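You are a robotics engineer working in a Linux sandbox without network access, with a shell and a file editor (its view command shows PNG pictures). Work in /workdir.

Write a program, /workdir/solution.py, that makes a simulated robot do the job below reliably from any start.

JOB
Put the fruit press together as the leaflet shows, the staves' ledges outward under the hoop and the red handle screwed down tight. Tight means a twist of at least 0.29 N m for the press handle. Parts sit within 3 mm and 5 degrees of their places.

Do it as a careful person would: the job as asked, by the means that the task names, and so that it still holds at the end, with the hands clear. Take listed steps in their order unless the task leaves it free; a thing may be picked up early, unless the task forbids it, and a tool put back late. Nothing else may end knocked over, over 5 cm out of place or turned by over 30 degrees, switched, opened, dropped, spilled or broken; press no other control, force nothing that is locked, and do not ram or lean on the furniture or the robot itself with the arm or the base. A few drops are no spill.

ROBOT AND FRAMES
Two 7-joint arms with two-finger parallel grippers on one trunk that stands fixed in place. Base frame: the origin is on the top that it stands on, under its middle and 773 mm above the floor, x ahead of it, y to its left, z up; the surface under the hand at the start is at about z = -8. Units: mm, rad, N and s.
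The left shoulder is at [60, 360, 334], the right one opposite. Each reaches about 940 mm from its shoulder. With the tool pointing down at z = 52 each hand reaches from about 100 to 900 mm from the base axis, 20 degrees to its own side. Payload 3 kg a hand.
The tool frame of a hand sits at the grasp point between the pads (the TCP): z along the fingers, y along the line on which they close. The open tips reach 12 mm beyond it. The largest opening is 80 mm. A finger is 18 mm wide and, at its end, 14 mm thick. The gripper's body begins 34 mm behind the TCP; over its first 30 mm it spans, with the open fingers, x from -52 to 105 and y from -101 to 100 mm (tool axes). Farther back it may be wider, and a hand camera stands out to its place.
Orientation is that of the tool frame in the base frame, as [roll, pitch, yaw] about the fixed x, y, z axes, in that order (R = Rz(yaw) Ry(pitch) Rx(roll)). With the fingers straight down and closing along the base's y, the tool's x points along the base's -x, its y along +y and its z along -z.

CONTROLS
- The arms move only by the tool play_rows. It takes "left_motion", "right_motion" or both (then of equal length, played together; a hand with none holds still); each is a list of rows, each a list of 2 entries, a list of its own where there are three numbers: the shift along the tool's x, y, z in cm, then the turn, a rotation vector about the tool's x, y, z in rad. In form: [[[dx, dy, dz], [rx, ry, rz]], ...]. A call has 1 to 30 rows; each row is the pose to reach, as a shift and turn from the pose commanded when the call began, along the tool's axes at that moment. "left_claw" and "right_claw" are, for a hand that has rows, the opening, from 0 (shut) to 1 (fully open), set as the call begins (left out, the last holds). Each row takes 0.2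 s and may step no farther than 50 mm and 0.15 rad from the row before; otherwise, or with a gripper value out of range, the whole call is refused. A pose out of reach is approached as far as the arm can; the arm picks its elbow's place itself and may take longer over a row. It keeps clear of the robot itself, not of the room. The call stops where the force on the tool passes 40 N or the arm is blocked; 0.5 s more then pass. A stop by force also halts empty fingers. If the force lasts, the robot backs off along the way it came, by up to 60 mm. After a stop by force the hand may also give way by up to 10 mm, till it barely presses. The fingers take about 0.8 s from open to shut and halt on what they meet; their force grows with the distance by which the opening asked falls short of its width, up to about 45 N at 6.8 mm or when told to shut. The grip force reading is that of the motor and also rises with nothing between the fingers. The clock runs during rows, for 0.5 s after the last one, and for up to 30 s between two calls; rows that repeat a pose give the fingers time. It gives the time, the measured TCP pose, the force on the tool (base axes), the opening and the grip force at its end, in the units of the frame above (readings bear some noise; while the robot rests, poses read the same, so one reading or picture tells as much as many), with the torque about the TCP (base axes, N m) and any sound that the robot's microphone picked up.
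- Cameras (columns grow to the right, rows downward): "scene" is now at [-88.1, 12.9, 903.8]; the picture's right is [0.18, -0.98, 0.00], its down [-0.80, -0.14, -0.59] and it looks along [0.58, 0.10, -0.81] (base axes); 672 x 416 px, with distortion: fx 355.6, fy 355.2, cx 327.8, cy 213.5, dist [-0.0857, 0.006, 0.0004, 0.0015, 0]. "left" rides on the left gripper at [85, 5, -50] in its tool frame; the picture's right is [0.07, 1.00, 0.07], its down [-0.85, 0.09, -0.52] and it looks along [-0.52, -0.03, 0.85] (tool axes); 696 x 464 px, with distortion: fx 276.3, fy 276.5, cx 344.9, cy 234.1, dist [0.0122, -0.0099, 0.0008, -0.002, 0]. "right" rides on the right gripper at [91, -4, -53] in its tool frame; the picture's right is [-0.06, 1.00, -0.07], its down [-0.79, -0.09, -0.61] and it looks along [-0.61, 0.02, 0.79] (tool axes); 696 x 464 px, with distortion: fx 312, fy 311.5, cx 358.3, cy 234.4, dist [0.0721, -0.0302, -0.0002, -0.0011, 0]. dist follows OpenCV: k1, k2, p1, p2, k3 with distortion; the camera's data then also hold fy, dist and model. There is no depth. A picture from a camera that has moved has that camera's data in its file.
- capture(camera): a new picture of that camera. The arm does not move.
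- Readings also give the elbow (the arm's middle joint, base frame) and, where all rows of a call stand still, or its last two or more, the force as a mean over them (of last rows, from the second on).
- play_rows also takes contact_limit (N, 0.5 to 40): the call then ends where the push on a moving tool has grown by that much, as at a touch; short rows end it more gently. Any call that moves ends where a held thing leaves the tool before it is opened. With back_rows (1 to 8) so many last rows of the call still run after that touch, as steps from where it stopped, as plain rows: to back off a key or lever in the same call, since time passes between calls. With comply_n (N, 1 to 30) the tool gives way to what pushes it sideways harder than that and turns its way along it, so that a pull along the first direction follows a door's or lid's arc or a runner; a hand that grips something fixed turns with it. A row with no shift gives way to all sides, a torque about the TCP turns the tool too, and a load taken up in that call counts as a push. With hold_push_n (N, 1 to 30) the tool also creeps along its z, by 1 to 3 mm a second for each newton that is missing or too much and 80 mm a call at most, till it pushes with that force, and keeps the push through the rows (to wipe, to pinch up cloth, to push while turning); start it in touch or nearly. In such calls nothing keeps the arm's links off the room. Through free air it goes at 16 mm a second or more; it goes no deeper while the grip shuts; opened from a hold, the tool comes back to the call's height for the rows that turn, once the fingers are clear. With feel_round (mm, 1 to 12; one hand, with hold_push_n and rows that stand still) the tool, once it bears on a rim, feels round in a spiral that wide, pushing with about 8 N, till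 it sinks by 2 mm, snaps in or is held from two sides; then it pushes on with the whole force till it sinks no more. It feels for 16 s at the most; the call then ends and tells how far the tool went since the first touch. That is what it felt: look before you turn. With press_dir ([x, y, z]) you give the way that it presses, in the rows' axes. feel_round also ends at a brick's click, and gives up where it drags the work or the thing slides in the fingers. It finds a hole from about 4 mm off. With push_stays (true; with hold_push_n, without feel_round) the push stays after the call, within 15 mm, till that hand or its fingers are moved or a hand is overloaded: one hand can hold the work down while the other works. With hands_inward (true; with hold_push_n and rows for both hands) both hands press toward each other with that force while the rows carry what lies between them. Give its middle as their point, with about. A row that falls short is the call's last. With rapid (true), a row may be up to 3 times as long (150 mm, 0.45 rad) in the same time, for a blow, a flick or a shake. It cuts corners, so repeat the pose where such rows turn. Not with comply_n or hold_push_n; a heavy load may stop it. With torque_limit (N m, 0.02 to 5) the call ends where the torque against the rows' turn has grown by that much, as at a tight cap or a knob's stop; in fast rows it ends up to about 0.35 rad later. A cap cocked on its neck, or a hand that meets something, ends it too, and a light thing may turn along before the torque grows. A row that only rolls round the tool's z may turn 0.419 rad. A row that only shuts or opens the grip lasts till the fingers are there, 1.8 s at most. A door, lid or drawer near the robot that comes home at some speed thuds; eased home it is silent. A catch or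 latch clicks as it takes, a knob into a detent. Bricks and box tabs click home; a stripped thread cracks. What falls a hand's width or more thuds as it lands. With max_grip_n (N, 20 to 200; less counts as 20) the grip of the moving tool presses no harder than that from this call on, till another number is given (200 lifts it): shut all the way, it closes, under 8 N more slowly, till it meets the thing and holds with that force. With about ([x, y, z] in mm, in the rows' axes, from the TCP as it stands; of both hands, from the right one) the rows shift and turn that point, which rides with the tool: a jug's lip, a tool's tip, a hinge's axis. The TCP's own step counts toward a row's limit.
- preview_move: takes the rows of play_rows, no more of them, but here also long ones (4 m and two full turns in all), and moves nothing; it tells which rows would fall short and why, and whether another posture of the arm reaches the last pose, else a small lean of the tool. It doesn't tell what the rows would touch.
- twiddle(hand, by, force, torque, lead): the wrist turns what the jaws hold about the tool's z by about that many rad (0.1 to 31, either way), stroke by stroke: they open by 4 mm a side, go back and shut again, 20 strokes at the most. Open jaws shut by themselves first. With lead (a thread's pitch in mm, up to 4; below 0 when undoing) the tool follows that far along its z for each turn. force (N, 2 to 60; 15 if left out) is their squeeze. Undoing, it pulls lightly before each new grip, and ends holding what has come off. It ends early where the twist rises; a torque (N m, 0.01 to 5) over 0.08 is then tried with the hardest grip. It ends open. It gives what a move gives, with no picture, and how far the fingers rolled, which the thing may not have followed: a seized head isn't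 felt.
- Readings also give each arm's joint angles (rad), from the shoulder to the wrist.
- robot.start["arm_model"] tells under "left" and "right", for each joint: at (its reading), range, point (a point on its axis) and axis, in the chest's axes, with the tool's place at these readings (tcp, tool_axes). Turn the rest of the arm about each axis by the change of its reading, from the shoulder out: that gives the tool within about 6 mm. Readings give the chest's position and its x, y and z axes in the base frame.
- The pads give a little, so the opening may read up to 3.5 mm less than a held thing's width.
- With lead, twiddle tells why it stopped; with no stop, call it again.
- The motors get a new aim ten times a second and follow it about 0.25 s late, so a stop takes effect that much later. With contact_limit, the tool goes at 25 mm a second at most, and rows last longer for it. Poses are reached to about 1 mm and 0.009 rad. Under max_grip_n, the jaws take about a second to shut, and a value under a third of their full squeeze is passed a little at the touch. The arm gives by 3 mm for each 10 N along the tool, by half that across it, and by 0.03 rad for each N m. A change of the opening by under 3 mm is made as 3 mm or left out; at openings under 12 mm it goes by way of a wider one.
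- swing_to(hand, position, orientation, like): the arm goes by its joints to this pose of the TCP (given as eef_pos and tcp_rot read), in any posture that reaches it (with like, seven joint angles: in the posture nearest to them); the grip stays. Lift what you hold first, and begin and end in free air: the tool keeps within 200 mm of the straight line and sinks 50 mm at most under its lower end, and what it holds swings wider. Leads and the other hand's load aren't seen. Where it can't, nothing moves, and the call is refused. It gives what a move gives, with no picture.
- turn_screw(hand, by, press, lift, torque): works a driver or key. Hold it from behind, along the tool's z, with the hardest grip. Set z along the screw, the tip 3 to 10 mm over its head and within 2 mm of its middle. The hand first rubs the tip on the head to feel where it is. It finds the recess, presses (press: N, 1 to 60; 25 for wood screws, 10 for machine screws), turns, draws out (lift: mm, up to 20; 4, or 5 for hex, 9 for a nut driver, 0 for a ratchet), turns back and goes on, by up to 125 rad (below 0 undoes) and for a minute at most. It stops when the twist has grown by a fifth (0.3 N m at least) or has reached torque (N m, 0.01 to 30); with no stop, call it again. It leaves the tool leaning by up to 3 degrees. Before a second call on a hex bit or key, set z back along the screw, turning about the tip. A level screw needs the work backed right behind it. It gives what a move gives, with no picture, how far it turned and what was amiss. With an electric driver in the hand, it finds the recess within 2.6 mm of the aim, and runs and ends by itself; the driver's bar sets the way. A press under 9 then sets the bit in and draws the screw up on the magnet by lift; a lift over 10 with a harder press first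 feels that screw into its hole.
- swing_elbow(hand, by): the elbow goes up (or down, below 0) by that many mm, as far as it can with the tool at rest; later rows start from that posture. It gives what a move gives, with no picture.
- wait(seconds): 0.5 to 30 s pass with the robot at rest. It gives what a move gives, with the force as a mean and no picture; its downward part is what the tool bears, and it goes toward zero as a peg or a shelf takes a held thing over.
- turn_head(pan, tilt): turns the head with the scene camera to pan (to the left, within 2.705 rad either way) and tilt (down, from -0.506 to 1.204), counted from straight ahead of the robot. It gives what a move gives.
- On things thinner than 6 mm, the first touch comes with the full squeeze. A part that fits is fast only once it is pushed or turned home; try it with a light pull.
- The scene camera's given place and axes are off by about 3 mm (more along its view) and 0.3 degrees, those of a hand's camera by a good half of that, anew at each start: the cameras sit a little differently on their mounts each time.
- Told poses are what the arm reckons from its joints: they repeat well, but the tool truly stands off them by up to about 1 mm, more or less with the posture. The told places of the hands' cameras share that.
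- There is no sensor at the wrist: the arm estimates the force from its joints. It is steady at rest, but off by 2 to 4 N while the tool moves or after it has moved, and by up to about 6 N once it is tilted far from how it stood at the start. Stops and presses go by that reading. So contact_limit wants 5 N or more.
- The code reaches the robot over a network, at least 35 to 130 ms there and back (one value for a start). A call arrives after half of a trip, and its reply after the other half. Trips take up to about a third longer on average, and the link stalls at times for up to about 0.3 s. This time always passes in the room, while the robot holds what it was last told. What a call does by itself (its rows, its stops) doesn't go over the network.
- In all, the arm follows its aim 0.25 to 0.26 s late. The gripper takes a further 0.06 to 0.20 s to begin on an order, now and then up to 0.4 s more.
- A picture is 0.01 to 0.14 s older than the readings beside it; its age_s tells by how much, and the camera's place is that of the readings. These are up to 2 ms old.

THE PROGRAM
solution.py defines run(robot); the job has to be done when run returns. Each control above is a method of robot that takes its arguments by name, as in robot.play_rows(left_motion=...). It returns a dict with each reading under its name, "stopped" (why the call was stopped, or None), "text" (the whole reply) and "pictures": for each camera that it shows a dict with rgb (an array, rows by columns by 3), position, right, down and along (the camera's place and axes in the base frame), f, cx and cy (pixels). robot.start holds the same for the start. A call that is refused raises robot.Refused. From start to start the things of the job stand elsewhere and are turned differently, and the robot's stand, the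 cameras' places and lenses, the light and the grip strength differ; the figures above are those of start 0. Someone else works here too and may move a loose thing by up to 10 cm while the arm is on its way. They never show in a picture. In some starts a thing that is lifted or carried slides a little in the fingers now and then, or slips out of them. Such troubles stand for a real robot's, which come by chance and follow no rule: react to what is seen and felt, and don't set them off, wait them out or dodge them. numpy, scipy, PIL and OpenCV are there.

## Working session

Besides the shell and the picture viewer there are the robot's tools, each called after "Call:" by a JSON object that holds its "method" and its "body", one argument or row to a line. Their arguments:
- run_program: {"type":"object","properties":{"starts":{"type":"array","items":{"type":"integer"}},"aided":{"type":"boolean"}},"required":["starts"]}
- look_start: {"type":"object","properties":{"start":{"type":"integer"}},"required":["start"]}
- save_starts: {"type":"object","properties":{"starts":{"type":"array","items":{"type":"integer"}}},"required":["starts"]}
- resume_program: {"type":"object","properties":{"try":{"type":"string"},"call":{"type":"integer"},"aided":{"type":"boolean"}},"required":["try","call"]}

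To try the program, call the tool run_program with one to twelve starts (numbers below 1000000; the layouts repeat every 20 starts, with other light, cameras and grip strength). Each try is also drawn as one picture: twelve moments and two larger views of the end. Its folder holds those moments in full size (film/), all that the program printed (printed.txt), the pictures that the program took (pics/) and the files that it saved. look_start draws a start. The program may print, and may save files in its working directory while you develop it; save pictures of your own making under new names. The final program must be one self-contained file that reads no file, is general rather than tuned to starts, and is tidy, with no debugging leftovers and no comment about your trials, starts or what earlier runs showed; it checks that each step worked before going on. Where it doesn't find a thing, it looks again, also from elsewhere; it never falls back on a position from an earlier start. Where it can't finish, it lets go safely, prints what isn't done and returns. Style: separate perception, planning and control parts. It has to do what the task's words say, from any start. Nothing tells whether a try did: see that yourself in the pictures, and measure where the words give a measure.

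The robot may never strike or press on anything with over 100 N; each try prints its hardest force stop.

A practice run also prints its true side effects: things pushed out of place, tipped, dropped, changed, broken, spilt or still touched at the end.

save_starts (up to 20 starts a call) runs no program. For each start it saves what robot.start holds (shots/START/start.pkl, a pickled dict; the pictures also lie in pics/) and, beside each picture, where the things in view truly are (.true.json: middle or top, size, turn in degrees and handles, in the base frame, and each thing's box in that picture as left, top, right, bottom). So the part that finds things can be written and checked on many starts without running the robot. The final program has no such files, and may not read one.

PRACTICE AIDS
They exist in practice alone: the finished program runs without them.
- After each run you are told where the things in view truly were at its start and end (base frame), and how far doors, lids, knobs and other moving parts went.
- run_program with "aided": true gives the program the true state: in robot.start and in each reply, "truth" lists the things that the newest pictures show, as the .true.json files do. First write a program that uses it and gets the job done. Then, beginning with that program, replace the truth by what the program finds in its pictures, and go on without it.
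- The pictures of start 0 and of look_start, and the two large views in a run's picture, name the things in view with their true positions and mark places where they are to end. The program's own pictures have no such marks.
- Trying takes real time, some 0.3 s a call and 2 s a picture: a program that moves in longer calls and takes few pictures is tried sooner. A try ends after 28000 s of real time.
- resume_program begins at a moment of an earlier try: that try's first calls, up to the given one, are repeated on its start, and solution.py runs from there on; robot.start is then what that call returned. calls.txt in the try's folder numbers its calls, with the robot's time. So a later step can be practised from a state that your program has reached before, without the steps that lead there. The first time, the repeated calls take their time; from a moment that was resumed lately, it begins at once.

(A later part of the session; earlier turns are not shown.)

```bash
cd /workdir; cat src/e_planning.py src/f_control.py
```

```text
# ======================================================================================================
# Planning
# ======================================================================================================

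FINGERTIP, WRIST = 12.0, 207.0  # beyond and behind the tool's origin
ARM_LENGTH, WRIST_OFFSET = 705.0, 88.0  # from the shoulder to the sixth joint, and from there to the tool's axis
MAX_LEAN = 0.72
STAVE_LEAN = 0.16  # the hand leans outward so that its connector passes the spindle
WIDE_LEAN = 0.4
LEAST_HOLD = 2.8  # the pads have to cover this much of a thing
HOVER = 28.0  # the hand takes a last look from this far back
HAND_CORNERS = [(x, side * y, z) for x, y, z in ((-24, 101, -34), (24, 101, -34), (-52, 18, -42), (108, 30, -42))
                for side in (-1, 1)]
PUT_ON_PRESS, PASS_OVER, LAY_DOWN = range(3)  # what a grasp is good for


def assembly_order():
    """The leaflet's steps: each part's shape and its seat in the pan's frame."""
    heights = FLOOR + np.cumsum([0] + [shape.height for shape in (DRAIN, PLATE, BLOCK, BLOCK, WASHER)])
    stack = [(shape, Pose(z * Z)) for shape, z in zip((DRAIN, PLATE, BLOCK, BLOCK, WASHER, HANDLE), heights)]
    staves = [(STAVE, slot_frame(index)) for index in range(3, 3 + SLOTS)]
    hoop = (HOOP, Pose((FLOOR + LEDGE_TOP) * Z, turn(np.pi / 2 * Z)))
    return [stack[0], *staves, hoop, *stack[1:]]


def misfit(part, goal):
    """How far a part is off its place, as a share of what the job allows."""
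    return max(norm(part.middle - goal.middle) / 3, part.tilt / np.radians(5)) if part.score > 0.4 else np.inf


def tool_axes(facing, lean=0.0):
    """Fingers down, the camera on the side with this heading, the hand leaning toward that side."""
    return turn(facing * Z) @ turn(lean * Y) @ np.diag([1.0, -1.0, -1.0])


def facing_of(axes):
    return heading(swing(axes[:, 2], -Z) @ axes[:, 0])


def lean_of(axes):
    return angle_between(axes[:, 2], -Z)


class Grasp:
    """A tool pose, the thing's width and depth between the pads there, and the opening on the way in."""

    def __init__(self, pose, width, depth, opening, purpose, cost):
        self.pose, self.width, self.depth, self.opening = pose, width, depth, opening
        self.purpose, self.cost = purpose, cost

    def backed(self, distance):
        return self.pose.shifted(-distance * self.pose.z)


def top_grasp(thing, facing, lean, spare=16):
    """A hold from which the thing can be put on the press: a hoop's lug, or else the top. The facing
    counts from the thing's x."""
    shape, scale = thing.shape, thing.scale
    if shape is STAVE:
        out, width, depth = 0, 26 * scale, 12.3
    elif shape is HOOP:
        out, width, depth = 74 * scale + FINGERTIP * np.sin(lean), 12 * scale, shape.height * scale - 2
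    else:
        _, radius, bottom, top = shape.tubes[-1]
        out, width, depth = 0, 2 * radius * scale, min((top - bottom) * scale - 1.5, 17)
    height = shape.height * scale - depth + FINGERTIP * np.cos(lean) + 9 * abs(np.sin(lean))
    pose = thing.pose @ Pose(out * level(facing) + height * Z, tool_axes(facing, lean))
    return Grasp(pose, width, depth, width + spare, PUT_ON_PRESS, 5 * abs(lean) + 2 * (abs(lean) > WIDE_LEAN))


def top_grasps(thing):
    between_wings = [end + aside for end in (0, np.pi) for aside in (0, -0.35, 0.35)]
    facings = {STAVE: [0], HOOP: [0, np.pi], HANDLE: between_wings}.get(thing.shape, np.arange(24) * np.pi / 12)
    leans = {STAVE: [STAVE_LEAN, 0.6], HOOP: [0, 0.2]}.get(thing.shape, [0, 0.2, -0.6])
    return [top_grasp(thing, *choice) for choice in itertools.product(facings, [*leans, WIDE_LEAN], (16, 9))]


def righting(tool, held):
    """The turn that the hand's lean allows and from which the held thing settles upright, else on its side,
    else on its head. A fallen stave stays on its side, and the handle is never stood on a wing."""
    sideways = level(heading(held.pose.z)) if held.tilt < 2.4 else -level(heading(tool.z))
    for goal in [sideways] if held.shape is STAVE and held.tilt > 0.6 else [Z, sideways, -Z]:
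        turns = [turn(share * rotvec(swing(held.pose.z, goal))) for share in np.linspace(1, 0, 41)]
        rotation = min(turns, key=lambda rotation: max(lean_of(rotation @ tool.R), MAX_LEAN))
        settles = angle_between(rotation @ held.pose.z, goal) < {HANDLE: 0.5, WASHER: 1.1}.get(held.shape, 0.85)
        if settles and (held.shape is not HANDLE or abs(rotation[2] @ held.pose.x) < 0.45):
            return rotation
    return np.eye(3)


def side_grasps(thing):
    """Other ways to lift a thing that has fallen or stands awkwardly. They all call for a second grasp."""
    if abs(thing.pose.z[2]) < 0.94 and thing.shape is not HANDLE:
        facings = heading(thing.pose.z) + np.array([0, np.pi])
    else:
        facings = heading(thing.pose.x) + np.arange(4) * np.pi / 2
    places = np.linspace(0, thing.shape.height, int(thing.shape.height / 10) + 3)[1:-1]
    for facing, lean, along in itertools.product(facings, np.linspace(-0.66, 0.66, 7), places):
        axes = tool_axes(facing, lean)
        pose = Pose(thing.world(along * Z) - 3 * axes[:, 2], axes)
        points = pose.local(thing.cloud)
        _, across, down = points[(np.abs(points[:, 0]) < 10) & (points[:, 2] < FINGERTIP + 2)].T
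        if not len(across) or np.ptp(across) > 68:
            continue
        middle, width = (across.min() + across.max()) / 2, np.ptp(across)
        depth = FINGERTIP - max(down[side * (across - middle) > width / 2 - 2].min() for side in (-1, 1))
        if thing.shape is not STAVE:
            purpose, cost = LAY_DOWN, 15 + 8 * angle_between(righting(pose, thing) @ thing.pose.z, Z)
        elif 15 < along < 45 and pose.x @ thing.pose.z < -0.75 and pose.z @ thing.pose.z > -0.2:
            purpose, cost = PASS_OVER, 12 + abs(along - 41) / 15  # the top sticks out, away from the camera
        else:
            purpose, cost = LAY_DOWN, 17 + abs(along - 41) / 15
        for spare in (16, 8):
            yield Grasp(pose.shifted(middle * pose.y), width, depth, width + spare, purpose, cost + 2 * abs(lean))


def ledge_grasps(stave):
    """Holds on the ledge of a stave that lies on its back, for which the fingers need no room beside it."""
    place = stave.world((4.4, 0, 56)) + (FINGERTIP + 0.7) * stave.pose.x
    for end in (-1, 1):
        yield Grasp(Pose(place, stave.pose.R @ np.transpose([end * Y, -end * Z, -X])), 7, 4.2, 21, LAY_DOWN, 19)


def clearance(tool, opening, points):
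    """The least distance between the open hand and those of the points that its fingertips pass."""
    points = tool.local(points)
    return hand_shape(opening).distance(points[points[:, 2] < FINGERTIP + 0.5]).min(initial=50)


def landing(grasp, points, table):
    """How far short of the grasp the fingertips have to stay to keep off the points and the table."""
    x, y, z = grasp.pose.local(points).T
    outer = grasp.opening / 2 + 14
    below = z[(np.abs(x) < 11) & (np.abs(y) > grasp.width / 2) & (np.abs(y) < outer + 2)]
    tips = grasp.pose(list(itertools.product((-9, 9), (-outer, outer), [FINGERTIP])))
    return max(0, FINGERTIP + 1 - below.min(initial=np.inf), table + 1 - tips[:, 2].min())


def arm_line(tool, shoulder):
    """The way from the shoulder to the sixth joint, along and across the tool's axis."""
    x, y, z = tool.local(shoulder)
    return np.array([-z - WRIST, np.hypot(x, y) - WRIST_OFFSET])


def within_reach(tool, shoulder):
    """The pose, drawn toward the shoulder if the arm is too short for it."""
    inward = unit((shoulder - tool(-WRIST * Z)) * (1, 1, 0))
    return tool.shifted(inward * max(0, norm(arm_line(tool, shoulder)) - ARM_LENGTH))


def strain(tool, shoulder):
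    """How hard it is on the arm to lift from a pose: first for its reach, then for the turn of its wrist."""
    near = max(0, 315 - apart(tool(-WRIST * Z), shoulder))
    far = max(norm(arm_line(tool.shifted(lift * Z), shoulder)) for lift in (0, 250 - tool.p[2])) + 15 - ARM_LENGTH
    bent_back = max(0, 0.95 - heading(arm_line(tool, shoulder)))
    return near / 8 + max(0, far) ** 2 / 20 + 50 * bent_back, abs(wrap(facing_of(tool.R) - 0.6 * np.sign(shoulder[1])))


def points_near(things, place, radius):
    points = np.concatenate([thing.cloud for thing in things])
    return points[apart(points, place) < radius]


def best_grasp(thing, obstacles, table, shoulder, failed):
    """The grasp that is deep, clear of other things, easy on the arm and unlike the tool poses that failed.
    Its cost is infinite if the hand cannot get at the thing."""
    others = points_near(obstacles, thing.middle, 240)

    def priced(grasp):
        short, spare = landing(grasp, others, table), grasp.depth - LEAST_HOLD - 1
        pose = grasp.pose = grasp.backed(min(short, spare))
        grasp.depth -= min(short, spare)
        points = others if grasp.purpose == PUT_ON_PRESS else np.concatenate([others, thing.cloud])
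        room = clearance(pose, grasp.opening, points)
        possible = (lean_of(pose.R) < MAX_LEAN and pose(HAND_CORNERS)[:, 2].min() > table + 8 and room > -5
                    and clearance(grasp.backed(HOVER), grasp.opening, points) > 1)
        tried = sum((pose.y @ other.y) ** 2 for other in failed if norm(pose.p - other.p) < 12)
        awkward = np.dot(strain(pose, shoulder), (1, 1) if grasp.purpose == PUT_ON_PRESS else (0.4, 0.2))
        grasp.cost += 0.15 * max(0, 7 - room) ** 2 + 0.5 * max(0, 8 - grasp.depth) + 25 * (short > spare + 1)
        grasp.cost += awkward + 8 * abs(pose.y[2]) + 4 * tried
        grasp.cost += 0.1 * (grasp.width - grasp.opening) if possible else np.inf
        return grasp

    grasps = [priced(grasp) for grasp in top_grasps(thing)]
    if min(grasp.cost for grasp in grasps) > 11:
        grasps += map(priced, [*side_grasps(thing), *(ledge_grasps(thing) if thing.shape is STAVE else ())])
    return min(grasps, key=lambda grasp: grasp.cost)


def carried_to(tool, held, seat):
    """The tool pose that brings the held thing to the seat; round things keep their turn."""
    if held.shape in (STAVE, HOOP):
        return seat @ held.pose.inverse() @ tool
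    return tool.turned(swing(held.pose.z, seat.z), held.pose.p).shifted(seat.p - held.pose.p)


def way_round(start, goal, post, keep):
    """Level waypoints from start to goal that stay so far from an upright post."""
    a, b = (start - post) * (1, 1, 0), (goal - post) * (1, 1, 0)
    nearest = a + (b - a) * np.clip(-(a @ (b - a)) / (norm(b - a) ** 2 + 1e-9), 0, 1)
    if norm(nearest) > min(keep, norm(a), norm(b)) - 5:
        return []
    sweep = wrap(heading(b) - heading(a))
    first, last = (np.arccos(min(1.0, keep / norm(end))) for end in (a, b))
    return list(post + keep * level(heading(a) + np.sign(sweep) * np.linspace(first, abs(sweep) - last, 5)))


def resting_place(tool, held, shoulder, pan, points, avoided):
    """The tool pose that sets the held thing down beside the pan, clear of the points."""
    righted, options = righting(tool, held), []
    for facing, x, y in itertools.product((0.1, np.pi / 2), range(0, 131, 26), range(-140, 341, 20)):
        spot = pan.pose.p + (x, y, MAT.height)
        rotation = turn((facing * np.sign(shoulder[1]) - facing_of(righted @ tool.R)) * Z) @ righted
        placed = held.at(held.pose.turned(rotation, held.middle))
        placed.pose = placed.pose.shifted(spot - (*placed.middle[:2], placed.lowest))
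        pose, near = placed.pose @ held.pose.inverse() @ tool, points[apart(points, spot) < 200]
        room = min(clearance(pose, 50, near), placed.distance(near).min(initial=25))
        worry = 8 * sum(apart(spot, other) < 30 for other in avoided) + apart(spot, tool.p) / 60
        options.append((room - worry - 3 * strain(pose, shoulder)[0], pose))
    return max(options, key=lambda option: option[0])[1]


def pressing_pose(goal):
    """The tool pose and the opening at which the fingertips rest on a part that is home."""
    if goal.shape is STAVE:
        return Pose(goal.top + FINGERTIP * Z, goal.pose.R @ tool_axes(0, STAVE_LEAN)), 0
    return Pose(goal.top + FINGERTIP * Z, tool_axes(0)), 16


# ======================================================================================================
# Control
# ======================================================================================================

class Trouble(Exception):
    """A step did not work out as planned."""


class Slip(Trouble):
    """The held thing has left the fingers."""


class Missed(Trouble):
    """A thing is not where it was thought to lie."""


class OutOfReach(Trouble):
    """The hand fell short of a pose without meeting anything."""


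def steps_between(a, b, stride, twist=0.14):
    """Evenly spaced poses after a and up to b."""
    rotation = rotvec(a.R.T @ b.R)
    count = int(max(1, np.ceil(norm(b.p - a.p) / stride - 1e-6), np.ceil(norm(rotation) / twist - 1e-6)))
    return [Pose(a.p + (b.p - a.p) * t, a.R @ turn(rotation * t)) for t in np.arange(1, count + 1) / count]


class Arm:
    """One arm with its gripper and camera."""

    def __init__(self, robot, name):
        self.robot, self.name = robot, name
        self.side = 1 if name == "left" else -1
        self.shoulder = np.array([60.0, 360.0 * self.side, 334.0])
        self._read(robot.start)
        self.aim = self.pose  # the pose last commanded, from which rows are counted
        self.load, self.load_width = None, 0.0  # the held thing, in the tool frame
        self.wary = False  # whether it feels its way down
        self.mount_error = Pose()
        self.mount = self.pose.inverse() @ View(robot.start["pictures"][name]).pose

    def _read(self, reply):
        def value(key):
            return np.array(reply[f"{self.name}_{key}"], float)
        self.pose = Pose(value("eef_pos"), Rotation.from_euler("xyz", value("tcp_rot")).as_matrix())
        self.twist, self.joints, self.width = value("torque")[2], value("joint angles"), float(value("width"))

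    def _play(self, poses, opening=None, **options):
        rows = [self.aim.inverse() @ pose for pose in poses]
        options[f"{self.name}_motion"] = [[(row.p / 10).tolist(), rotvec(row.R).tolist()] for row in rows]
        if opening is not None:
            options[f"{self.name}_claw"] = float(np.clip(opening / 80, 0, 1))
        reply = self.robot.play_rows(**options)
        self._read(reply)
        self.aim = self.pose if reply["stopped"] or "out of reach" in reply["text"] else poses[-1]
        if self.load and self.width < min(0.6 * self.load_width, 5):
            self.load = None
            raise Slip("it slipped out of the fingers")
        return reply["stopped"]

    # ---- moving

    def is_at(self, pose, distance, angle):
        return norm(self.pose.p - pose.p) < distance and norm(rotvec(self.pose.R.T @ pose.R)) < angle

    def _follow(self, poses, opening=None):
        """Moves through free air along closely spaced poses."""
        poses = [step for a, b in zip([self.aim, *poses], poses) for step in steps_between(a, b, 45)]
        while poses:
            poses = steps_between(self.aim, poses[0], 45) + poses[1:]
            part, poses = poses[:20], poses[20:]
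            stopped = self._play(part, opening)
            if stopped:
                self._play([self.aim] * 2)  # fingers that have lost their load are shut by then
                raise Trouble(f"the {self.name} arm was stopped: {stopped}")
            if not self.is_at(part[-1], 25, 0.25):
                self.aim = self.pose
                raise OutOfReach(f"the {self.name} arm does not reach that far")

    def move(self, goal, stride=25.0):
        """A straight move through free air."""
        for _ in range(3):
            self._follow(steps_between(self.aim, goal, stride) + [goal])
            if self.is_at(goal, 1.6, 0.02):
                return
            self.aim = self.pose
        raise OutOfReach(f"the {self.name} hand does not get to its goal")

    def touch(self, goal, force=6.0, stride=3.0):
        """A slow straight move that ends where it meets something. Tells how far it fell short."""
        way = goal.p - self.aim.p
        self._play(steps_between(self.aim, goal, max(stride, norm(way) / 28)) + [goal], contact_limit=force)
        return (goal.p - self.pose.p) @ unit(way)

    def push(self, goal):
        """A short move against something, to which the arm gives like a spring."""
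        self._play(steps_between(self.aim, goal, 2) + [goal])

    def rise(self, height):
        if self.pose.p[2] < height - 2:
            poses = steps_between(self.aim, self.aim.shifted((height - self.aim.p[2]) * Z), 20)
            self._follow([within_reach(pose, self.shoulder) for pose in poses])

    def _easiest_facing(self, place):
        """The facing at which the wrist is in the middle of its range."""
        return heading(place - self.shoulder) + self.side * 0.75 * np.pi

    def travel(self, goal, height, via=(), opening=None):
        """Up to a safe height, across and down to the goal, turning the way that the wrist allows."""
        start = self.aim
        guess = heading(start.p - self.shoulder) + self.side * (np.pi + self.joints[6])
        first = guess + wrap(facing_of(start.R) - guess)
        last = self._easiest_facing(goal.p) + wrap(facing_of(goal.R) - self._easiest_facing(goal.p))
        leans = [rotvec(tool_axes(a).T @ pose.R) for a, pose in ((first, start), (last, goal))]
        corners = np.array([start.p, *via, goal.p])
        corners[:, 2] = np.maximum(corners[:, 2], height + 100 * max(0, norm(leans).max() - 0.3))
        gone = np.r_[0, np.cumsum(norm(np.diff(corners, axis=0)) + 1e-6)]
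        count = int(max(gone[-1] / 40, (abs(last - first) + norm(leans[1] - leans[0])) / 0.138)) + 1
        poses = steps_between(start, Pose(corners[0], start.R), 25)
        for t in np.arange(count + 1) / count:
            axes = tool_axes(first + (last - first) * t) @ turn(leans[0] + (leans[1] - leans[0]) * t)
            poses.append(Pose([np.interp(t * gone[-1], gone, column) for column in corners.T], axes))
        self._follow([within_reach(pose, self.shoulder) for pose in poses + poses[-1:]], opening)
        if self.wary and goal.p[2] < height - 20 and self.touch(goal, 9, 10) > 8:
            raise Trouble("something is in the hand's way")
        self.move(goal)

    def park(self):
        home = Pose((470, 500 * self.side, 330), tool_axes(self.side * np.pi / 2))
        if not self.is_at(home, 20, 0.2):
            self.travel(home, 290)
            self.straighten(290)

    def straighten(self, height):
        """Brings the elbow back up after it has swung aside, with the hand at least at that height."""
        if abs(self.joints[2]) > 0.7 or abs(self.joints[4]) > 0.9:
            self.rise(height)
            azimuth, easiest = -self.side * heading(self.pose.p - self.shoulder), self._easiest_facing(self.pose.p)
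            wrist = self.side * wrap(facing_of(self.pose.R) - easiest) - np.pi / 4
            with contextlib.suppress(self.robot.Refused):
                self._read(self.robot.swing_to(
                    hand=self.name, position=self.pose.p.tolist(), like=[azimuth, -0.2, 0, 2.4, 0, 0.9, wrist],
                    orientation=Rotation.from_matrix(self.pose.R).as_euler("xyz").tolist()))
                self.aim = self.pose

    def roll(self, angle, stride=0.4, **options):
        """Turns about the tool's axis, clockwise from above. Tells how far it got."""
        start = self.aim
        self._play(steps_between(start, start @ Pose(R=turn(angle * Z)), 10, stride), **options)
        return rotvec(start.R.T @ self.aim.R)[2]

    def feel_for_hole(self, radius):
        self._play([self.aim] * 5, hold_push_n=8, feel_round=radius)
        self.aim = self.pose

    # ---- holding

    @property
    def held(self):
        return self.load.at(self.pose @ self.load.pose)

    @held.setter
    def held(self, thing):
        self.load = thing.at(self.pose.inverse() @ thing.pose)

    def grip(self, thing, grasp):
        """Feels its way to the grasp and shuts the fingers on the thing."""
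        if grasp.purpose == PUT_ON_PRESS:
            goal, leeway, least = grasp.pose, min(grasp.depth - LEAST_HOLD, 7), grasp.width - 4.5
        else:
            goal, leeway, least = grasp.backed(-1.5), np.clip(grasp.depth - 1, 4.5, 8), 4
        for narrowed in (False, True):
            self.move(grasp.backed(21))
            if narrowed:
                self.open(grasp.width + 4)
            if self.touch(goal, 7, 3) < leeway:
                break
        else:
            raise Trouble("the fingers met something on their way in")
        self.shut()
        if self.width < 4:
            raise Missed("the fingers shut on nothing")
        if not least < self.width < grasp.width + 2.5:
            raise Trouble(f"the fingers shut to {self.width:.0f} mm, not to {grasp.width:.0f} mm")
        self.held, self.load_width = thing, self.width

    def shut(self):
        self._play([self.aim], 0)

    def open(self, opening):
        self.load = None
        self._play([self.aim], opening)

    # ---- looking

    def look(self):
        picture = self.robot.capture(camera=self.name)["pictures"][self.name]
        return View(picture, Thing(finger_shape(self.width), self.pose), self.mount_error)

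    def look_at(self, target, facing, slant, distance, height):
        """Looks at the target from that side, slant and distance, or from as near to there as the arm gets."""
        sight = self.mount.R @ (0, -0.12, 1)
        axes = tool_axes(facing, slant - np.arctan2(-sight[0], sight[2]))
        place = target + distance * (np.sin(slant) * level(facing) + np.cos(slant) * Z) - axes @ self.mount.p
        wrist = (place - WRIST * axes[:, 2] - self.shoulder) * (1, 1, 0)
        place += unit(wrist) * np.clip(norm(wrist), 315, 720) - wrist
        with contextlib.suppress(OutOfReach):
            self.travel(Pose(place, axes), height, opening=None if self.load else 80)
        return self.look()
```

```bash
cd /workdir; cat src/c_vision.py src/d_finding.py
```

```text
# ======================================================================================================
# Perception: cameras and edge fitting
# ======================================================================================================

def sample(image, pixels, how=cv2.INTER_LINEAR, border=cv2.BORDER_CONSTANT):
    """The image at a two-dimensional array of pixel places."""
    return cv2.remap(image, np.ascontiguousarray(pixels, np.float32), None, how, borderMode=border)


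def edge_field(image, floor):
    """Per pixel, the edge normal as a doubled-angle vector, nearing length 1 well above the floor."""
    gx = cv2.Sobel(image, cv2.CV_32F, 1, 0, scale=1 / 8)
    gy = cv2.Sobel(image, cv2.CV_32F, 0, 1, scale=1 / 8)
    xx, yy, xy = (cv2.transform(product, np.ones((1, 3))) for product in (gx * gx, gy * gy, gx * gy))
    return np.dstack([xx - yy, 2 * xy]) / (xx + yy + np.float32(floor) ** 2)[..., None]


def doubled_normal(tangents):
    """What edge_field holds on a sharp edge that runs along these tangents."""
    u, v = tangents[..., 0], tangents[..., 1]
    return np.stack([v * v - u * u, -2 * u * v], -1) / (u * u + v * v + 1e-9)[..., None]


class View:
    """A picture, the camera that took it and the fingers that stand in its way."""

    def __init__(self, picture, fingers=None, mount_error=Pose()):
        axes = np.stack([picture["right"], picture["down"], picture["along"]], 1)
        self.told = Pose(picture["position"], turn(rotvec(axes)))
        self.pose = self.told @ mount_error
        self.focal = np.array([picture["f"], picture.get("fy", picture["f"])], float)
        self.centre = np.array([picture["cx"], picture["cy"]], float)
        self.dist = [float(k) for k in picture.get("dist", [0] * 5)]
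        self.fingers = fingers
        rgb = np.asarray(picture["rgb"], np.float32)
        self.image = cv2.GaussianBlur(rgb, (0, 0), 0.7)
        self.light = cv2.GaussianBlur((rgb / 255) ** 2.2, (0, 0), 0.7)  # blur does not shift edges in linear light
        self.size = np.array(self.image.shape[1::-1])
        self.toned = 100 * np.log(self.image + 40)
        self.field = edge_field(self.toned, 5.0)

    def remounted(self, mount_error):
        view = copy.copy(self)
        view.pose = self.told @ mount_error
        return view

    def project(self, points):
        local = self.pose.local(points)
        depth = np.maximum(local[..., 2], 1)
        x, y = local[..., 0] / depth, local[..., 1] / depth
        k1, k2, p1, p2, k3 = self.dist
        r = x * x + y * y
        near = r < 3
        gain = 1 + near * r * (k1 + r * (k2 + r * k3))
        u = x * gain + near * (2 * p1 * x * y + p2 * (r + 2 * x * x))
        v = y * gain + near * (2 * p2 * x * y + p1 * (r + 2 * y * y))
        return np.stack([u, v], -1) * self.focal + self.centre

    def shows(self, points, blockers=(), border=6):
        """Which points lie in the picture with neither a finger nor a blocker before them."""
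        pixels = self.project(points)
        shown = ((pixels > border) & (pixels < self.size - 1 - border)).all(1)
        for thing in [*blockers, *([self.fingers] if self.fingers else [])]:
            shown &= ~thing.shape.hides(thing.local(points), thing.local(self.pose.p), 0.8)
        return shown

    def colours(self, points):
        return sample(self.image, self.project(points)[None], border=cv2.BORDER_REPLICATE)[0]

    def support(self, points, tangents):
        """How well the picture shows edges at a two-dimensional array of points, from -1 to 1."""
        pixels = self.project(points)
        return (sample(self.field, pixels) * doubled_normal(self.project(points + 0.3 * tangents) - pixels)).sum(2)

    def lines(self):
        """The longer straight lines in brightness or hue, each as the two sight rays to its ends."""
        red, green, blue = cv2.split(self.toned)
        detector = cv2.createLineSegmentDetector(cv2.LSD_REFINE_NONE)
        for grey in (1.4 * (green - 385), 68 + 2 * (red - blue), 128 + 3 * (green - blue)):
            lines = detector.detect(grey.clip(0, 255).astype(np.uint8))[0]
            for ends in [] if lines is None else lines.reshape(-1, 2, 2):
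                if norm(ends[1] - ends[0]) > 28:
                    flat = cv2.undistortPoints((ends - self.centre) / self.focal, np.eye(3), np.array(self.dist))
                    yield np.c_[flat[:, 0], (1, 1)] @ self.pose.R.T

    def visible_edges(self, thing, blockers=()):
        edges = thing.shape.edges_seen(thing.local(self.pose.p))
        return edges[self.shows(thing.world(edges[:, 0]), blockers)]

    def measure(self, thing, edges, reach):
        """Looks across each edge, so many pixels to both sides: place, normal and strength of what it meets."""
        points = thing.world(edges[:, 0])
        at = self.project(points)
        along = unit(self.project(points + 0.2 * edges[:, 1] @ thing.pose.R.T) - at)
        normal = along[:, ::-1] * (1, -1)
        lighter = np.sign(((self.project(points + 0.2 * edges[:, 2] @ thing.pose.R.T) - at) * normal).sum(1))
        steps = np.arange(-reach - 1, reach + 1.01, 0.5)
        across = at[:, None] + normal[:, None] * steps[:, None]
        profile = sum(sample(self.light, across + k * along[:, None], cv2.INTER_CUBIC, cv2.BORDER_REPLICATE)
                      for k in (-1, 0, 1)) / 3
        change = profile[:, 2:] - profile[:, :-2]
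        slope = norm(change) * (change.sum(2) * lighter[:, None] >= 0)
        before, peak, after, steps = slope[:, :-2], slope[:, 1:-1], slope[:, 2:], steps[2:-2]
        contrast = peak / np.sqrt(norm(profile[:, 2:-2]) + 0.005)
        strength = contrast ** 2 / (contrast ** 2 + 0.045 ** 2) * ((peak >= before) & (peak >= after))
        best = np.argmax(strength * np.sqrt(contrast) * np.exp(-(steps / reach) ** 2), 1)
        before, peak, after, strength = (a[np.arange(len(at)), best] for a in (before, peak, after, strength))
        offset = steps[best] + 0.25 * np.clip((after - before) / (2 * peak - before - after + 1e-6), -1, 1)
        return at + normal * offset[:, None], normal, strength


def nudged(thing, step, frame):
    """The thing after a shift (step[:3]) and a turn (step[3:6]) in the given frame."""
    return thing.at(thing.pose.turned(turn(frame.R @ step[3:6]), frame.p).shifted(frame.R @ step[:3]))


def edge_score(thing, views, blockers=()):
    """The share of the thing's visible edges that the pictures show, from about 0 to 1."""
    return _step_scores(thing, views, blockers, np.zeros((1, 6)), thing.pose, 400)[0]


def _step_scores(thing, views, blockers, steps, frame, points, seen_as=None):
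    rotations = (frame.R @ turn(steps[:, 3:]) @ frame.R.T).transpose(0, 2, 1)
    origins = frame(steps[:, :3])[:, None]
    total, count = np.zeros(len(steps)), 0
    for view in views:
        edges = view.visible_edges(seen_as or thing, blockers)
        weight = len(edges)
        if weight:
            edges = edges[np.unique(np.linspace(0, weight - 1, points).astype(int))]
            places = (thing.world(edges[:, 0]) - frame.p) @ rotations + origins
            total += weight * view.support(places, edges[:, 1] @ thing.pose.R.T @ rotations).mean(1)
            count += weight
    return total / (count + 5)


def search(thing, views, spread, blockers=(), frame=None, tries=1000):
    """The best-scoring pose within the spread (three shifts, three turns) round the thing's own."""
    frame, spread = frame or thing.pose, np.array(spread, float)
    random = np.random.default_rng(0)
    steps = random.uniform(-1, 1, (tries, 6)) * spread
    steps[:tries // 3] *= np.linspace(0, 1, tries // 3)[:, None]
    best = thing
    for narrowing in (0.25, 0.14, 0.08, 0.04, 0.02, 0.0):
        scores = _step_scores(thing, views, blockers, steps, frame, 40 + 80 // len(views), best)
        kept = steps[np.argsort(-scores)[:25]]
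        best = nudged(thing, kept[0], frame)
        tried = np.repeat(kept, 12, 0) + random.normal(size=(300, 6)) * spread * narrowing
        steps = np.clip(np.concatenate([kept, tried]), -spread, spread)
    best.score = edge_score(best, views, blockers)
    return best


def solve_edges(arrange, prior, blockers, reaches):
    """Robust least squares of edge distances. arrange(x) gives the thing and the views for the unknowns
    x, which are expected within the prior of 0."""
    prior = np.array(prior, float)
    free = np.diag(prior)[prior > 0]
    x = np.zeros(len(free))
    for reach in reaches:
        thing, views = arrange(x @ free)
        edges = [view.visible_edges(thing, blockers) for view in views]
        found = [view.measure(thing, e, reach) for view, e in zip(views, edges) if len(e)]
        if not found:
            break
        place, normal, strength = (np.concatenate(a) for a in zip(*found))

        def misses(x):
            thing, views = arrange(x @ free)
            pixels = np.concatenate([view.project(thing.world(e[:, 0])) for view, e in zip(views, edges)])
            return ((pixels - place) * normal).sum(1)

        miss = misses(x)
        slopes = np.stack([(misses(x + 1e-3 * k) - miss) / 1e-3 for k in np.eye(len(x))], 1)
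        step = np.zeros(len(x))
        for _ in range(6):
            weighted = slopes.T * strength / (1 + ((miss + slopes @ step) / (0.25 * reach)) ** 2)
            step = -np.linalg.solve(weighted @ slopes + np.eye(len(x)), weighted @ miss + x)
        x = x + step
    return x @ free


def refine(thing, views, prior, blockers=(), frame=None, reaches=(3, 2, 2, 1.5)):
    """The nearby pose that lays the thing's edges on those of the pictures, to a part of a pixel."""
    frame = frame or thing.pose
    step = solve_edges(lambda x: (nudged(thing, x, frame), views), prior, blockers, reaches)
    fitted = nudged(thing, step, frame)
    fitted.score = edge_score(fitted, views, blockers)
    return fitted


def fit(thing, views, spread, blockers=(), frame=None, tries=1000):
    return refine(search(thing, views, spread, blockers, frame, tries), views, spread, blockers, frame)


class PlanView:
    """A view redrawn as a map of level planes, in which a shape's upward edges are looked for all over."""

    def __init__(self, view, centre, half_size, cell=1.25):
        self.view, self.cell, self.sight = view, cell, centre - view.pose.p
        ticks = np.arange(-half_size, half_size, cell)
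        self.grid = np.stack([*np.meshgrid(centre[0] + ticks, centre[1] + ticks), np.zeros((len(ticks),) * 2)], -1)
        self.fields = {}

    def drawn(self, image, z):
        return sample(image, self.view.project(self.grid + z * Z))

    def field(self, z):
        if z not in self.fields:
            self.fields[z] = edge_field(cv2.GaussianBlur(self.drawn(self.view.toned, z), (0, 0), 0.7), 4.0)
        return self.fields[z]

    def response(self, thing):
        """For each cell, the score of the thing's upward edges if its origin stood there."""
        edges = thing.shape.edges_seen(thing.local(thing.pose.p + 1e5 * Z))
        points, tangents = thing.world(edges[:, 0]), edges[:, 1] @ thing.pose.R.T
        upward = (np.abs(tangents[:, 2]) < 0.95) & (thing.distance(points + Z) > 0.3)
        points, normals = points[upward], doubled_normal(tangents - tangents[:, 2:] * self.sight / self.sight[2])[upward]
        cells = np.round((points - thing.pose.p)[:, :2] / self.cell).astype(int)
        heights = 3 * np.round(points[:, 2] / 3)
        half, total = np.abs(cells).max(), 0
        for z in np.unique(heights):
            kernel = np.zeros((2 * half + 1, 2 * half + 1, 2), np.float32)
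            np.add.at(kernel, tuple((cells[heights == z, ::-1] + half).T), normals[heights == z])
            for k in (0, 1):
                total = total + cv2.filter2D(self.field(z)[..., k], -1, kernel[..., k], borderType=cv2.BORDER_CONSTANT)
        return total / len(points)

    def peaks(self, scores, count, spacing):
        """The cells of the highest local peaks of a map of scores."""
        size = 2 * int(spacing / self.cell) + 1
        rows, columns = np.nonzero((scores >= cv2.dilate(scores, np.ones((size, size)))) & (scores > 0.05))
        order = np.argsort(-scores[rows, columns])[:count]
        return list(zip(rows[order], columns[order]))

    def scan(self, things, count):
        """The likeliest places for any of these things, which differ in height or turn."""
        scores = np.stack([self.response(thing) for thing in things])
        found = []
        for cell in self.peaks(scores.max(0), count, 12):
            best = int(np.argmax(scores[(slice(None), *cell)]))
            pose = things[best].pose
            found.append(things[best].at(Pose(self.grid[cell] + pose.p[2] * Z, pose.R)))
            found[-1].score = scores[(best, *cell)]
        return found


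# ======================================================================================================
# Perception: finding the things of the job
# ======================================================================================================

def best_first(things):
    return sorted(things, key=lambda thing: -thing.score)


def without_doubles(things, known=()):
    """The things, best first, but for those that fill much the same room as a better or a known one."""
    kept = []
    for thing in best_first(things):
        if all((other.distance(thing.cloud) < 2).mean() < 0.35 for other in [*known, *kept]):
            kept.append(thing)
    return kept


def find_pan(view, centre, scales):
    """The pan's rough pose in one picture, to within a whole number of slots, or None."""
    guesses = [Thing(PAN, Pose(centre[2] * Z, turn(k * np.pi / 20 * Z)), s) for k in range(4) for s in scales]
    found = PlanView(view, centre, 300).scan(guesses, 1)
    return found[0] if found and found[0].score > 0.2 else None


def best_turn(thing, angles, views, blockers=(), riders=()):
    """The turn about its own axis that shows a nearly round thing's spout, lugs or wings, and its riders
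    (shapes with their seats on it)."""
    def score(turned):
        return sum(edge_score(part, views, blockers) for part in [turned, *(turned.rider(*r) for r in riders)])
    return max((thing.at(thing.pose @ Pose(R=turn(angle * Z))) for angle in angles), key=score)


def calibrate(pan, views, scale_doubt):
    """The pan's pose and scale, and how the camera truly sits on the hand, from views from several sides."""
    def mount_error(x):
        return Pose(x[7:10], turn(x[10:]))

    def arrange(x):
        moved = nudged(pan, x, pan.pose)
        moved.scale += x[6]
        return moved, [view.remounted(mount_error(x)) for view in views]

    prior = [20, 20, 20, 0, 0, 0.2, scale_doubt, 4, 4, 6, 0.008, 0.008, 0.008]
    solution = solve_edges(arrange, prior, (), (8, 6, 4, 3, 2, 1.5, 1.5))
    fitted, corrected = arrange(solution)
    fitted = best_turn(fitted, np.arange(SLOTS) * 2 * np.pi / SLOTS, corrected)
    fitted.score = min(edge_score(fitted, [view]) for view in corrected)
    return fitted, mount_error(solution)


def find_mat(views, pan, centre):
    """The mat near the centre, if there is one. Each of its sides is slid onto the two edges of the rim."""
    guesses = [Thing(MAT, Pose(pan.pose.p[2] * Z, turn(angle * Z)), scale)
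               for angle in np.arange(-0.42, 0.43, 0.035) for scale in np.arange(0.88, 1.06, 0.03)]
    shifts, (points, tangents, outward) = np.arange(-12, 12, 0.5), MAT.edges.transpose(1, 0, 2)
    for mat in PlanView(views[0], centre, 360, 3.0).scan(guesses, 1):
        mat = refine(mat, views, (5, 5, 0, 0, 0, 0.05), reaches=(5, 4, 3))
        support = np.mean([view.support(mat.world(points + (shifts[:, None, None] + rim) * outward),
                                        tangents @ mat.pose.R.T) for view in views for rim in (0, MAT_RIM)], 0)
        sides = support.reshape(len(shifts), 4, -1).mean(2)
        if sides.max(0).mean() > 0.35:
            return Thing(mat_shape(MAT_REACHES + shifts[sides.argmax(0)]), mat.pose, mat.scale)
    return None


def ledge_darkness(stave, views, blockers=()):
    """How much darker than the wood the ledge is, from 0 to 1, in each view that it is turned to."""
    ledge = stave.world([[7.2, -2.5, 56], [7.2, 2.5, 56]])
    wood = stave.world([[0, 0, z] for z in (30, 44, 72, 78, 84)])
    blockers = [Thing(SLAT, stave.pose, stave.scale), *blockers]
    return [1 - view.colours(ledge)[:, 0].max() / (np.median(view.colours(wood)[:, 0]) + 1)
            for view in views if view.shows(ledge, blockers).all()]


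def with_ledge_found(stave, views, blockers=(), trust=0.0):
    """The stave turned the way round that puts its ledge on the dark spot; the given way starts with that
    trust. A ledge that cannot be seen lies underneath and props up its end."""
    def evidence(way):
        darkness = np.clip(ledge_darkness(way, views, blockers) or [0.15], 0, 0.55)
        return darkness.mean() + 0.05 * way.pose.z[2] + trust * (way is stave)
    flipped = [stave.at(stave.pose.turned(turn(np.pi * axis), stave.middle)) for axis in stave.pose.R.T]
    return max([stave, *flipped], key=evidence)


def find_standing_staves(views, pan, centre, blockers):
    """Upright staves on the mat whose ledges face the cameras: each dark spot is tried as a ledge."""
    foot = pan.pose.p[2] + MAT.height * pan.scale
    tried, found = [], []
    for view in views:
        plan = PlanView(view, centre, 290)
        red = plan.drawn(view.toned, foot + (LEDGE_TOP - 2) * pan.scale)[..., 0]
        disc = cv2.getStructuringElement(cv2.MORPH_ELLIPSE, (15, 15))
        dark = cv2.morphologyEx(cv2.GaussianBlur(red, (0, 0), 1.2), cv2.MORPH_BLACKHAT, disc) / 100
        for cell in plan.peaks(cv2.GaussianBlur(dark, (0, 0), 2) * (cv2.erode(red, disc) > 0), 45, 8):
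            spot = plan.grid[cell] + foot * Z
            if apart(spot, pan.pose.p) > 95 * pan.scale and all(apart(spot, other) > 3 for other in tried):
                tried.append(spot)
                guess = Thing(STAVE, Pose(spot - 7 * X), pan.scale)
                guess = search(guess, views, (5, 4, 2, 0, 0, 0.9), blockers, Pose(spot), 400)
                if guess.score > 0.25 and max(ledge_darkness(guess, views), default=0) > 0.45:
                    found.append(guess)
    staves = []
    for guess in best_first(found):
        if all(apart(guess.middle, stave.middle) > 12 for stave in staves):
            stave = refine(guess, views, (3, 3, 3, 0, 0, 0.2), [*blockers, *staves])
            if stave.score > 0.42:
                staves.append(stave)
    return staves


def straight_edges(views, centre, radius):
    """Straight edges in space, up to a stave's length, as frames with z along them and their lengths. The
    ends of each line in a picture are tried at all heights against the other pictures; best first."""
    heights = centre[2] + np.array(list(itertools.product(np.arange(0, 130, 2.5), repeat=2)))
    found = []
    for view in views:
        for sight in view.lines():
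            ends = view.pose.p + sight * ((heights - view.pose.p[2]) / sight[:, 2])[..., None]
            lengths = norm(ends[:, 1] - ends[:, 0])
            ends = ends[(lengths > 40) & (lengths < 95) & (apart(ends.mean(1), centre) < radius)]
            if len(ends) and sight[:, 2].max() < -0.3:
                spans = ends[:, 1:] - ends[:, :1]
                points = ends[:, :1] + spans * np.linspace(0.05, 0.95, 8)[:, None]
                scores = np.mean([other.support(points, unit(spans)).mean(1).clip(0) ** 2
                                  for other in views if other is not view], 0)
                best = np.argmax(scores)
                frame, length = Pose(ends[best].mean(0), swing(Z, spans[best, 0])), norm(spans[best, 0])
                beyond = frame(np.outer((-1, 1), 95 - length / 2 + np.arange(0, 24, 4))[..., None] * Z)
                runs_on = np.mean([other.support(beyond, frame.z).mean(1) for other in views], 0).max()
                if scores[best] > 0.15 and runs_on < 0.45:
                    found.append((scores[best] * length, frame, length))
    return [edge[1:] for edge in sorted(found, key=lambda edge: -edge[0])]


def find_any_staves(views, pan, centre, radius, blockers, rims):
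    """Staves however they lie: a slat is rolled round and slid along each straight edge but the mats' rims."""
    long_edge = Pose(pan.scale * np.array([4.4, 12.95, 45]))
    tried, found = [], []
    for frame, length in straight_edges(views, centre, radius):
        ends = frame(np.outer((-0.4, 0.4), length * Z))
        explained = any(thing.distance(ends).max() < 4 for thing in [*blockers, *found])
        repeated = any((np.abs(other.local(ends)) < (2, 2, 60)).all() for other in tried)
        on_rim = all(norm(rims - end).min(initial=np.inf) < 11 for end in ends)
        if explained or repeated or on_rim or len(tried) >= 70:
            continue
        tried.append(frame)
        spread = (0, 0, abs(STAVE.height * pan.scale - length) / 2 + 5, 0, 0, np.pi)
        poses = [frame @ Pose(R=turn(flip * X)) @ long_edge.inverse() for flip in (0, np.pi)]
        stave = best_first(search(Thing(STAVE, pose, pan.scale), views, spread, (), frame, 500) for pose in poses)[0]
        for _ in range(2):
            if stave.score > 0.28:
                stave = fit(stave, views, (3, 3, 10, 0.06, 0.06, 0.2), blockers, stave.centred, 500)
        if stave.score > 0.5 and stave.lowest > centre[2] - 3 and has_own_colour(stave, views):
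            found.append(stave)
    staves = []
    for stave in without_doubles(found, blockers):
        others = [*blockers, *staves]
        staves.append(refine(with_ledge_found(stave, views, others), views, (1, 1, 1, 0.03, 0.03, 0.1), others))
    return [stave for stave in staves if stave.score > 0.54]


def has_own_colour(thing, views):
    """Tells a stave from a stretch of a mat's rim, and the red handle from the yellow washer."""
    if thing.shape is STAVE:
        strips = [thing.world([[0, y, z] for z in (10, 25, 40, 70, 82)]) for y in (-9, 0, 9)]
        colours = np.array([np.median(view.colours(strip), 0) for view in views for strip in strips])
        return np.mean(colours[:, 0] > 1.1 * colours[:, 2]) > 0.7
    if thing.shape not in (HANDLE, WASHER):
        return True
    probes = thing.world(10 * level(np.arange(8) * np.pi / 4) + thing.shape.height * Z)
    colours = np.concatenate([view.colours(probes)[view.shows(probes)] for view in views])
    if not len(colours):
        return False
    red, green, blue = np.median(colours, 0)
    yellow = green - blue > 0.27 * (red - blue)
    return min(green, blue) < 0.75 * red and yellow == (thing.shape is WASHER)


def other_way_up(handle, views, blockers=()):
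    """The handle turned over, if the height of its wings on the hub speaks for that, or else None."""
    over = handle.at(handle.pose.turned(turn(np.pi * handle.pose.x), handle.middle))
    same, over = (fit(way, views, (3, 3, 3, 0.1, 0.1, 0.1), blockers, Pose(way.middle)) for way in (handle, over))
    return over if over.score > same.score + 0.02 else None


def fit_lying(thing, views, spread, blockers):
    """Where a loose thing lies. A small one is taken as level unless the pictures speak clearly against it."""
    levelled = thing.at(thing.pose.turned(swing(thing.pose.z, Z if thing.tilt < 2.4 else -Z), thing.middle))
    flat = fit(levelled, views, np.multiply(spread, (1, 1, 1, 0, 0, 1)), blockers, Pose(thing.middle), 500)
    tilted = fit(thing, views, spread, blockers, Pose(thing.middle)) if any(spread[3:5]) else flat
    return tilted if tilted.score > flat.score + 0.05 * (thing.shape is not HOOP) else flat


def find_parts(shape, plans, pan, blockers, heights=(6,), tilt=0.0):
    """The parts of this shape that lie at about these heights and this tilt, but not on the spindle."""
    views, table = [plan.view for plan in plans], pan.pose.p[2]
    turns = np.arange(24 if tilt else 12 if shape in (HOOP, HANDLE, HOLDER) else 1) * np.pi / 12
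    count, wobble = (14, 0.0) if shape is HOLDER else (5 + len(heights), 0.3)
    lying = Thing(shape, Pose(R=turn(tilt * X)), pan.scale)
    guesses = [lying.at(Pose((table + z - lying.lowest) * Z, turn(a * Z)) @ lying.pose) for a in turns for z in heights]
    tried, found = [], []
    for spot in best_first(spot for plan in plans for spot in plan.scan(guesses, count)):
        free = apart(spot.pose.p, pan.pose.p) > (12 if spot.lowest > table + 10 else 90)
        if free and len(tried) < count and all(norm(spot.pose.p - other) > 10 for other in tried):
            tried.append(spot.pose.p)
            part = fit_lying(spot, views, (8, 8, 9, wobble, wobble, 0.2 * (len(turns) > 1)), blockers)
            if part.score > 0.3 and shape in (HOOP, HANDLE):
                part = best_turn(part, np.arange(48) * np.pi / 48, views, blockers)
                part = refine(part, views, (2, 2, 2, 0, 0, 0.1), blockers)
            if part.score > 0.42 and part.lowest > table - 6 and has_own_colour(part, views):
                found.append(part)
    return without_doubles(found)


def fit_held(thing, views, tool, blockers=()):
    """Where a held thing is. It can slide along the pads and swivel between them."""
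    held = fit(thing, views, (2, 1.5, 2, 0.03, 0.06, 0.06), blockers, tool, 400)
    slid = fit(thing, views, (8, 2, 10, 0.05, 0.35, 0.1), blockers, tool, 2500)
    return slid if slid.score > held.score + 0.04 else held


def fit_offered(stave, views, giver):
    """Where a stave is that the giver's fingers took as it lay; it may also have rolled between them."""
    stave = fit(stave, views, (4, 4, 8, 0.15, 0.15, 0.6), [giver], stave.centred, 4000)
    return fit_held(with_ledge_found(stave, views, [giver], 0.2), views, giver.pose, [giver])


def fit_seated(goal, views, blockers):
    """Where a part is that was put on the press. It may have caught on its way down."""
    tilt = 0.14 if goal.shape in (HOOP, PLATE) else 0.06
    turning = 1.6 if goal.shape is HANDLE else 0.15 * (goal.shape in (STAVE, HOOP))
    home = fit(goal, views, (1, 1, 2, 0.03, 0.03, turning), blockers, tries=500)
    high = fit(goal.at(goal.pose.shifted(7 * Z)), views, (1.5, 1.5, 7, tilt, tilt, turning), blockers, tries=1500)
    return high if high.score > home.score + 0.03 else home
```

```bash
cd /workdir/dev; cat t37.py; cat t36.py; cat lg; ls /workdir; ls /workdir/* | grep -c start
```

```text
from L import *
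for l in logs(*sys.argv[1:]):
    A=[];B=[]; a=None
    cal=[(int(y[1:y.index(']')]),np.array(y.split('CAL')[1].replace('[',' ').replace(']',' ').split(),float)) for y in open(l.d+'/log.txt') if ' CAL ' in y]
    cal={l.L['views'][n][0]:c for n,c in cal}
    tp=[x for x in l.L['start']['truth'] if 'pan' in x['name']][0]; tz=tp['foot_top_z']; s=(tz[1]-tz[0])/161
    for f in l.fits:
        if f[1]=='look_closely' and f[4][0]=='stave' and T(f[4]).tilt<.01 and l.L['views'][f[0]][0]=='right': a=f[4][1][2]-cal['right'][2]-8*f[4][3]; n0=f[0]; k=0
        if f[1]=='fit_held' and a is not None and f[0]<n0+12:
            k+=1
            if k==3 and abs(a)<5:
                t=T(f[4]); A.append(a); B.append((t.local(l.L['views'][f[0]][1])[2]-91.04)*t.scale); a=None
    print(l.name,'zerr L %.1f R %.1f'%(cal['left'][2]-tz[0],cal['right'][2]-tz[0]),'serr %.1f %.1f'%(1000*(cal['left'][3]-s),1000*(cal['right'][3]-s)),'look-mat %.1f+-%.1f inhand %.1f+-%.1f diff %.1f+-%.1f'%(np.mean(A),np.std(A),np.mean(B),np.std(B),np.mean(np.subtract(B,A)),np.std(np.subtract(B,A))))
from L import *
for l in logs(*sys.argv[1:]):
    S=[]
    for n,(name,kw,o) in enumerate(l.calls,1):
        if kw.get('contact_limit')==6:
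            F=[f for f in l.fits if f[0]==n-2 and f[1]=='fit_held' and f[4][0]=='stave']; P=[f for f in l.fits if f[0]==n-2 and f[1]=='track_pan']
            if F and P:
                h,p,R=l.L['views'][n-2][:3]; pan=T(P[-1][4]); t=T(F[0][4]); ring=pan.world(RING_TOP*Z)[2]
                S.append('%.1f%s'%(ring-(t.pose.p[2]+o[h+'_eef_pos'][2]-p[2]),'s'*bool(o['stopped'])))
    print(l.name,'s%.3f'%pan.scale,' '.join(S[:24]))
#!/bin/sh
# lg run_start from to
d=/workdir/runs/$(echo $1 | sed 's/_/_start/')
awk -v a=$2 -v b=$3 '{n=substr($1,2)+0; if (n>=a && n<=b) print}' $d/log.txt | grep -v 'fit find' | sed "s/  */ /g; s/play_ //; s/'//g; s/, / /g; s/{} //; s/stopped in //" | cut -c1-${4:-210}
dev
pics
runs
shots
solution.py
src
src_v018
src_v027
start0
v
85
```

```bash
cd /workdir/dev; python3 t37.py 032 031 2>&1 | tail -30; grep -n "does not go into" ../tries/032_start62/log.txt ../*/032_start6[27]/log.txt 2>/dev/null | head
```

```text
032_60 zerr L -0.2 R -0.7 serr -2.6 -1.3 look-mat -0.3+-0.1 inhand 0.2+-0.1 diff 0.5+-0.1
032_62 zerr L -0.6 R -2.5 serr 0.5 2.3 look-mat -1.4+-0.8 inhand -0.7+-1.5 diff 0.7+-1.3
032_66 zerr L -0.6 R -0.3 serr -2.5 -1.6 look-mat -0.4+-0.3 inhand 0.5+-0.7 diff 0.9+-0.4
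032_67 zerr L -0.6 R -0.7 serr -0.5 2.5 look-mat -1.1+-0.5 inhand -0.6+-1.0 diff 0.5+-0.6
032_68 zerr L 1.1 R 0.5 serr -3.3 -4.2 look-mat -1.0+-0.1 inhand 0.7+-1.2 diff 1.7+-1.2
032_69 zerr L 1.8 R -0.2 serr -5.0 -5.3 look-mat -0.8+-0.3 inhand -0.5+-0.7 diff 0.3+-0.4
031_60 zerr L -0.4 R -1.7 serr -1.4 -0.7 look-mat -0.5+-0.2 inhand 0.1+-0.4 diff 0.7+-0.4
031_61 zerr L -0.0 R 0.7 serr -5.0 -3.1 look-mat -0.3+-0.2 inhand 0.5+-0.0 diff 0.8+-0.2
031_62 zerr L -0.8 R -2.3 serr -0.4 1.6 look-mat -1.3+-0.9 inhand 0.1+-2.1 diff 1.4+-1.4
031_63 zerr L 0.0 R 0.8 serr -3.9 -3.4 look-mat -0.2+-0.4 inhand -0.3+-0.4 diff -0.2+-0.4
031_64 zerr L -0.0 R -2.0 serr 1.2 -0.2 look-mat -0.4+-0.2 inhand 1.2+-1.8 diff 1.7+-1.8
031_65 zerr L 0.4 R -0.1 serr -2.8 -3.7 look-mat -0.4+-0.4 inhand -0.4+-0.5 diff -0.0+-0.2
../runs/032_start62/log.txt:517:[246] PRINT stave: it does not go into its slot
../runs/032_start62/log.txt:863:[443] PRINT stave: it does not go into its slot
```

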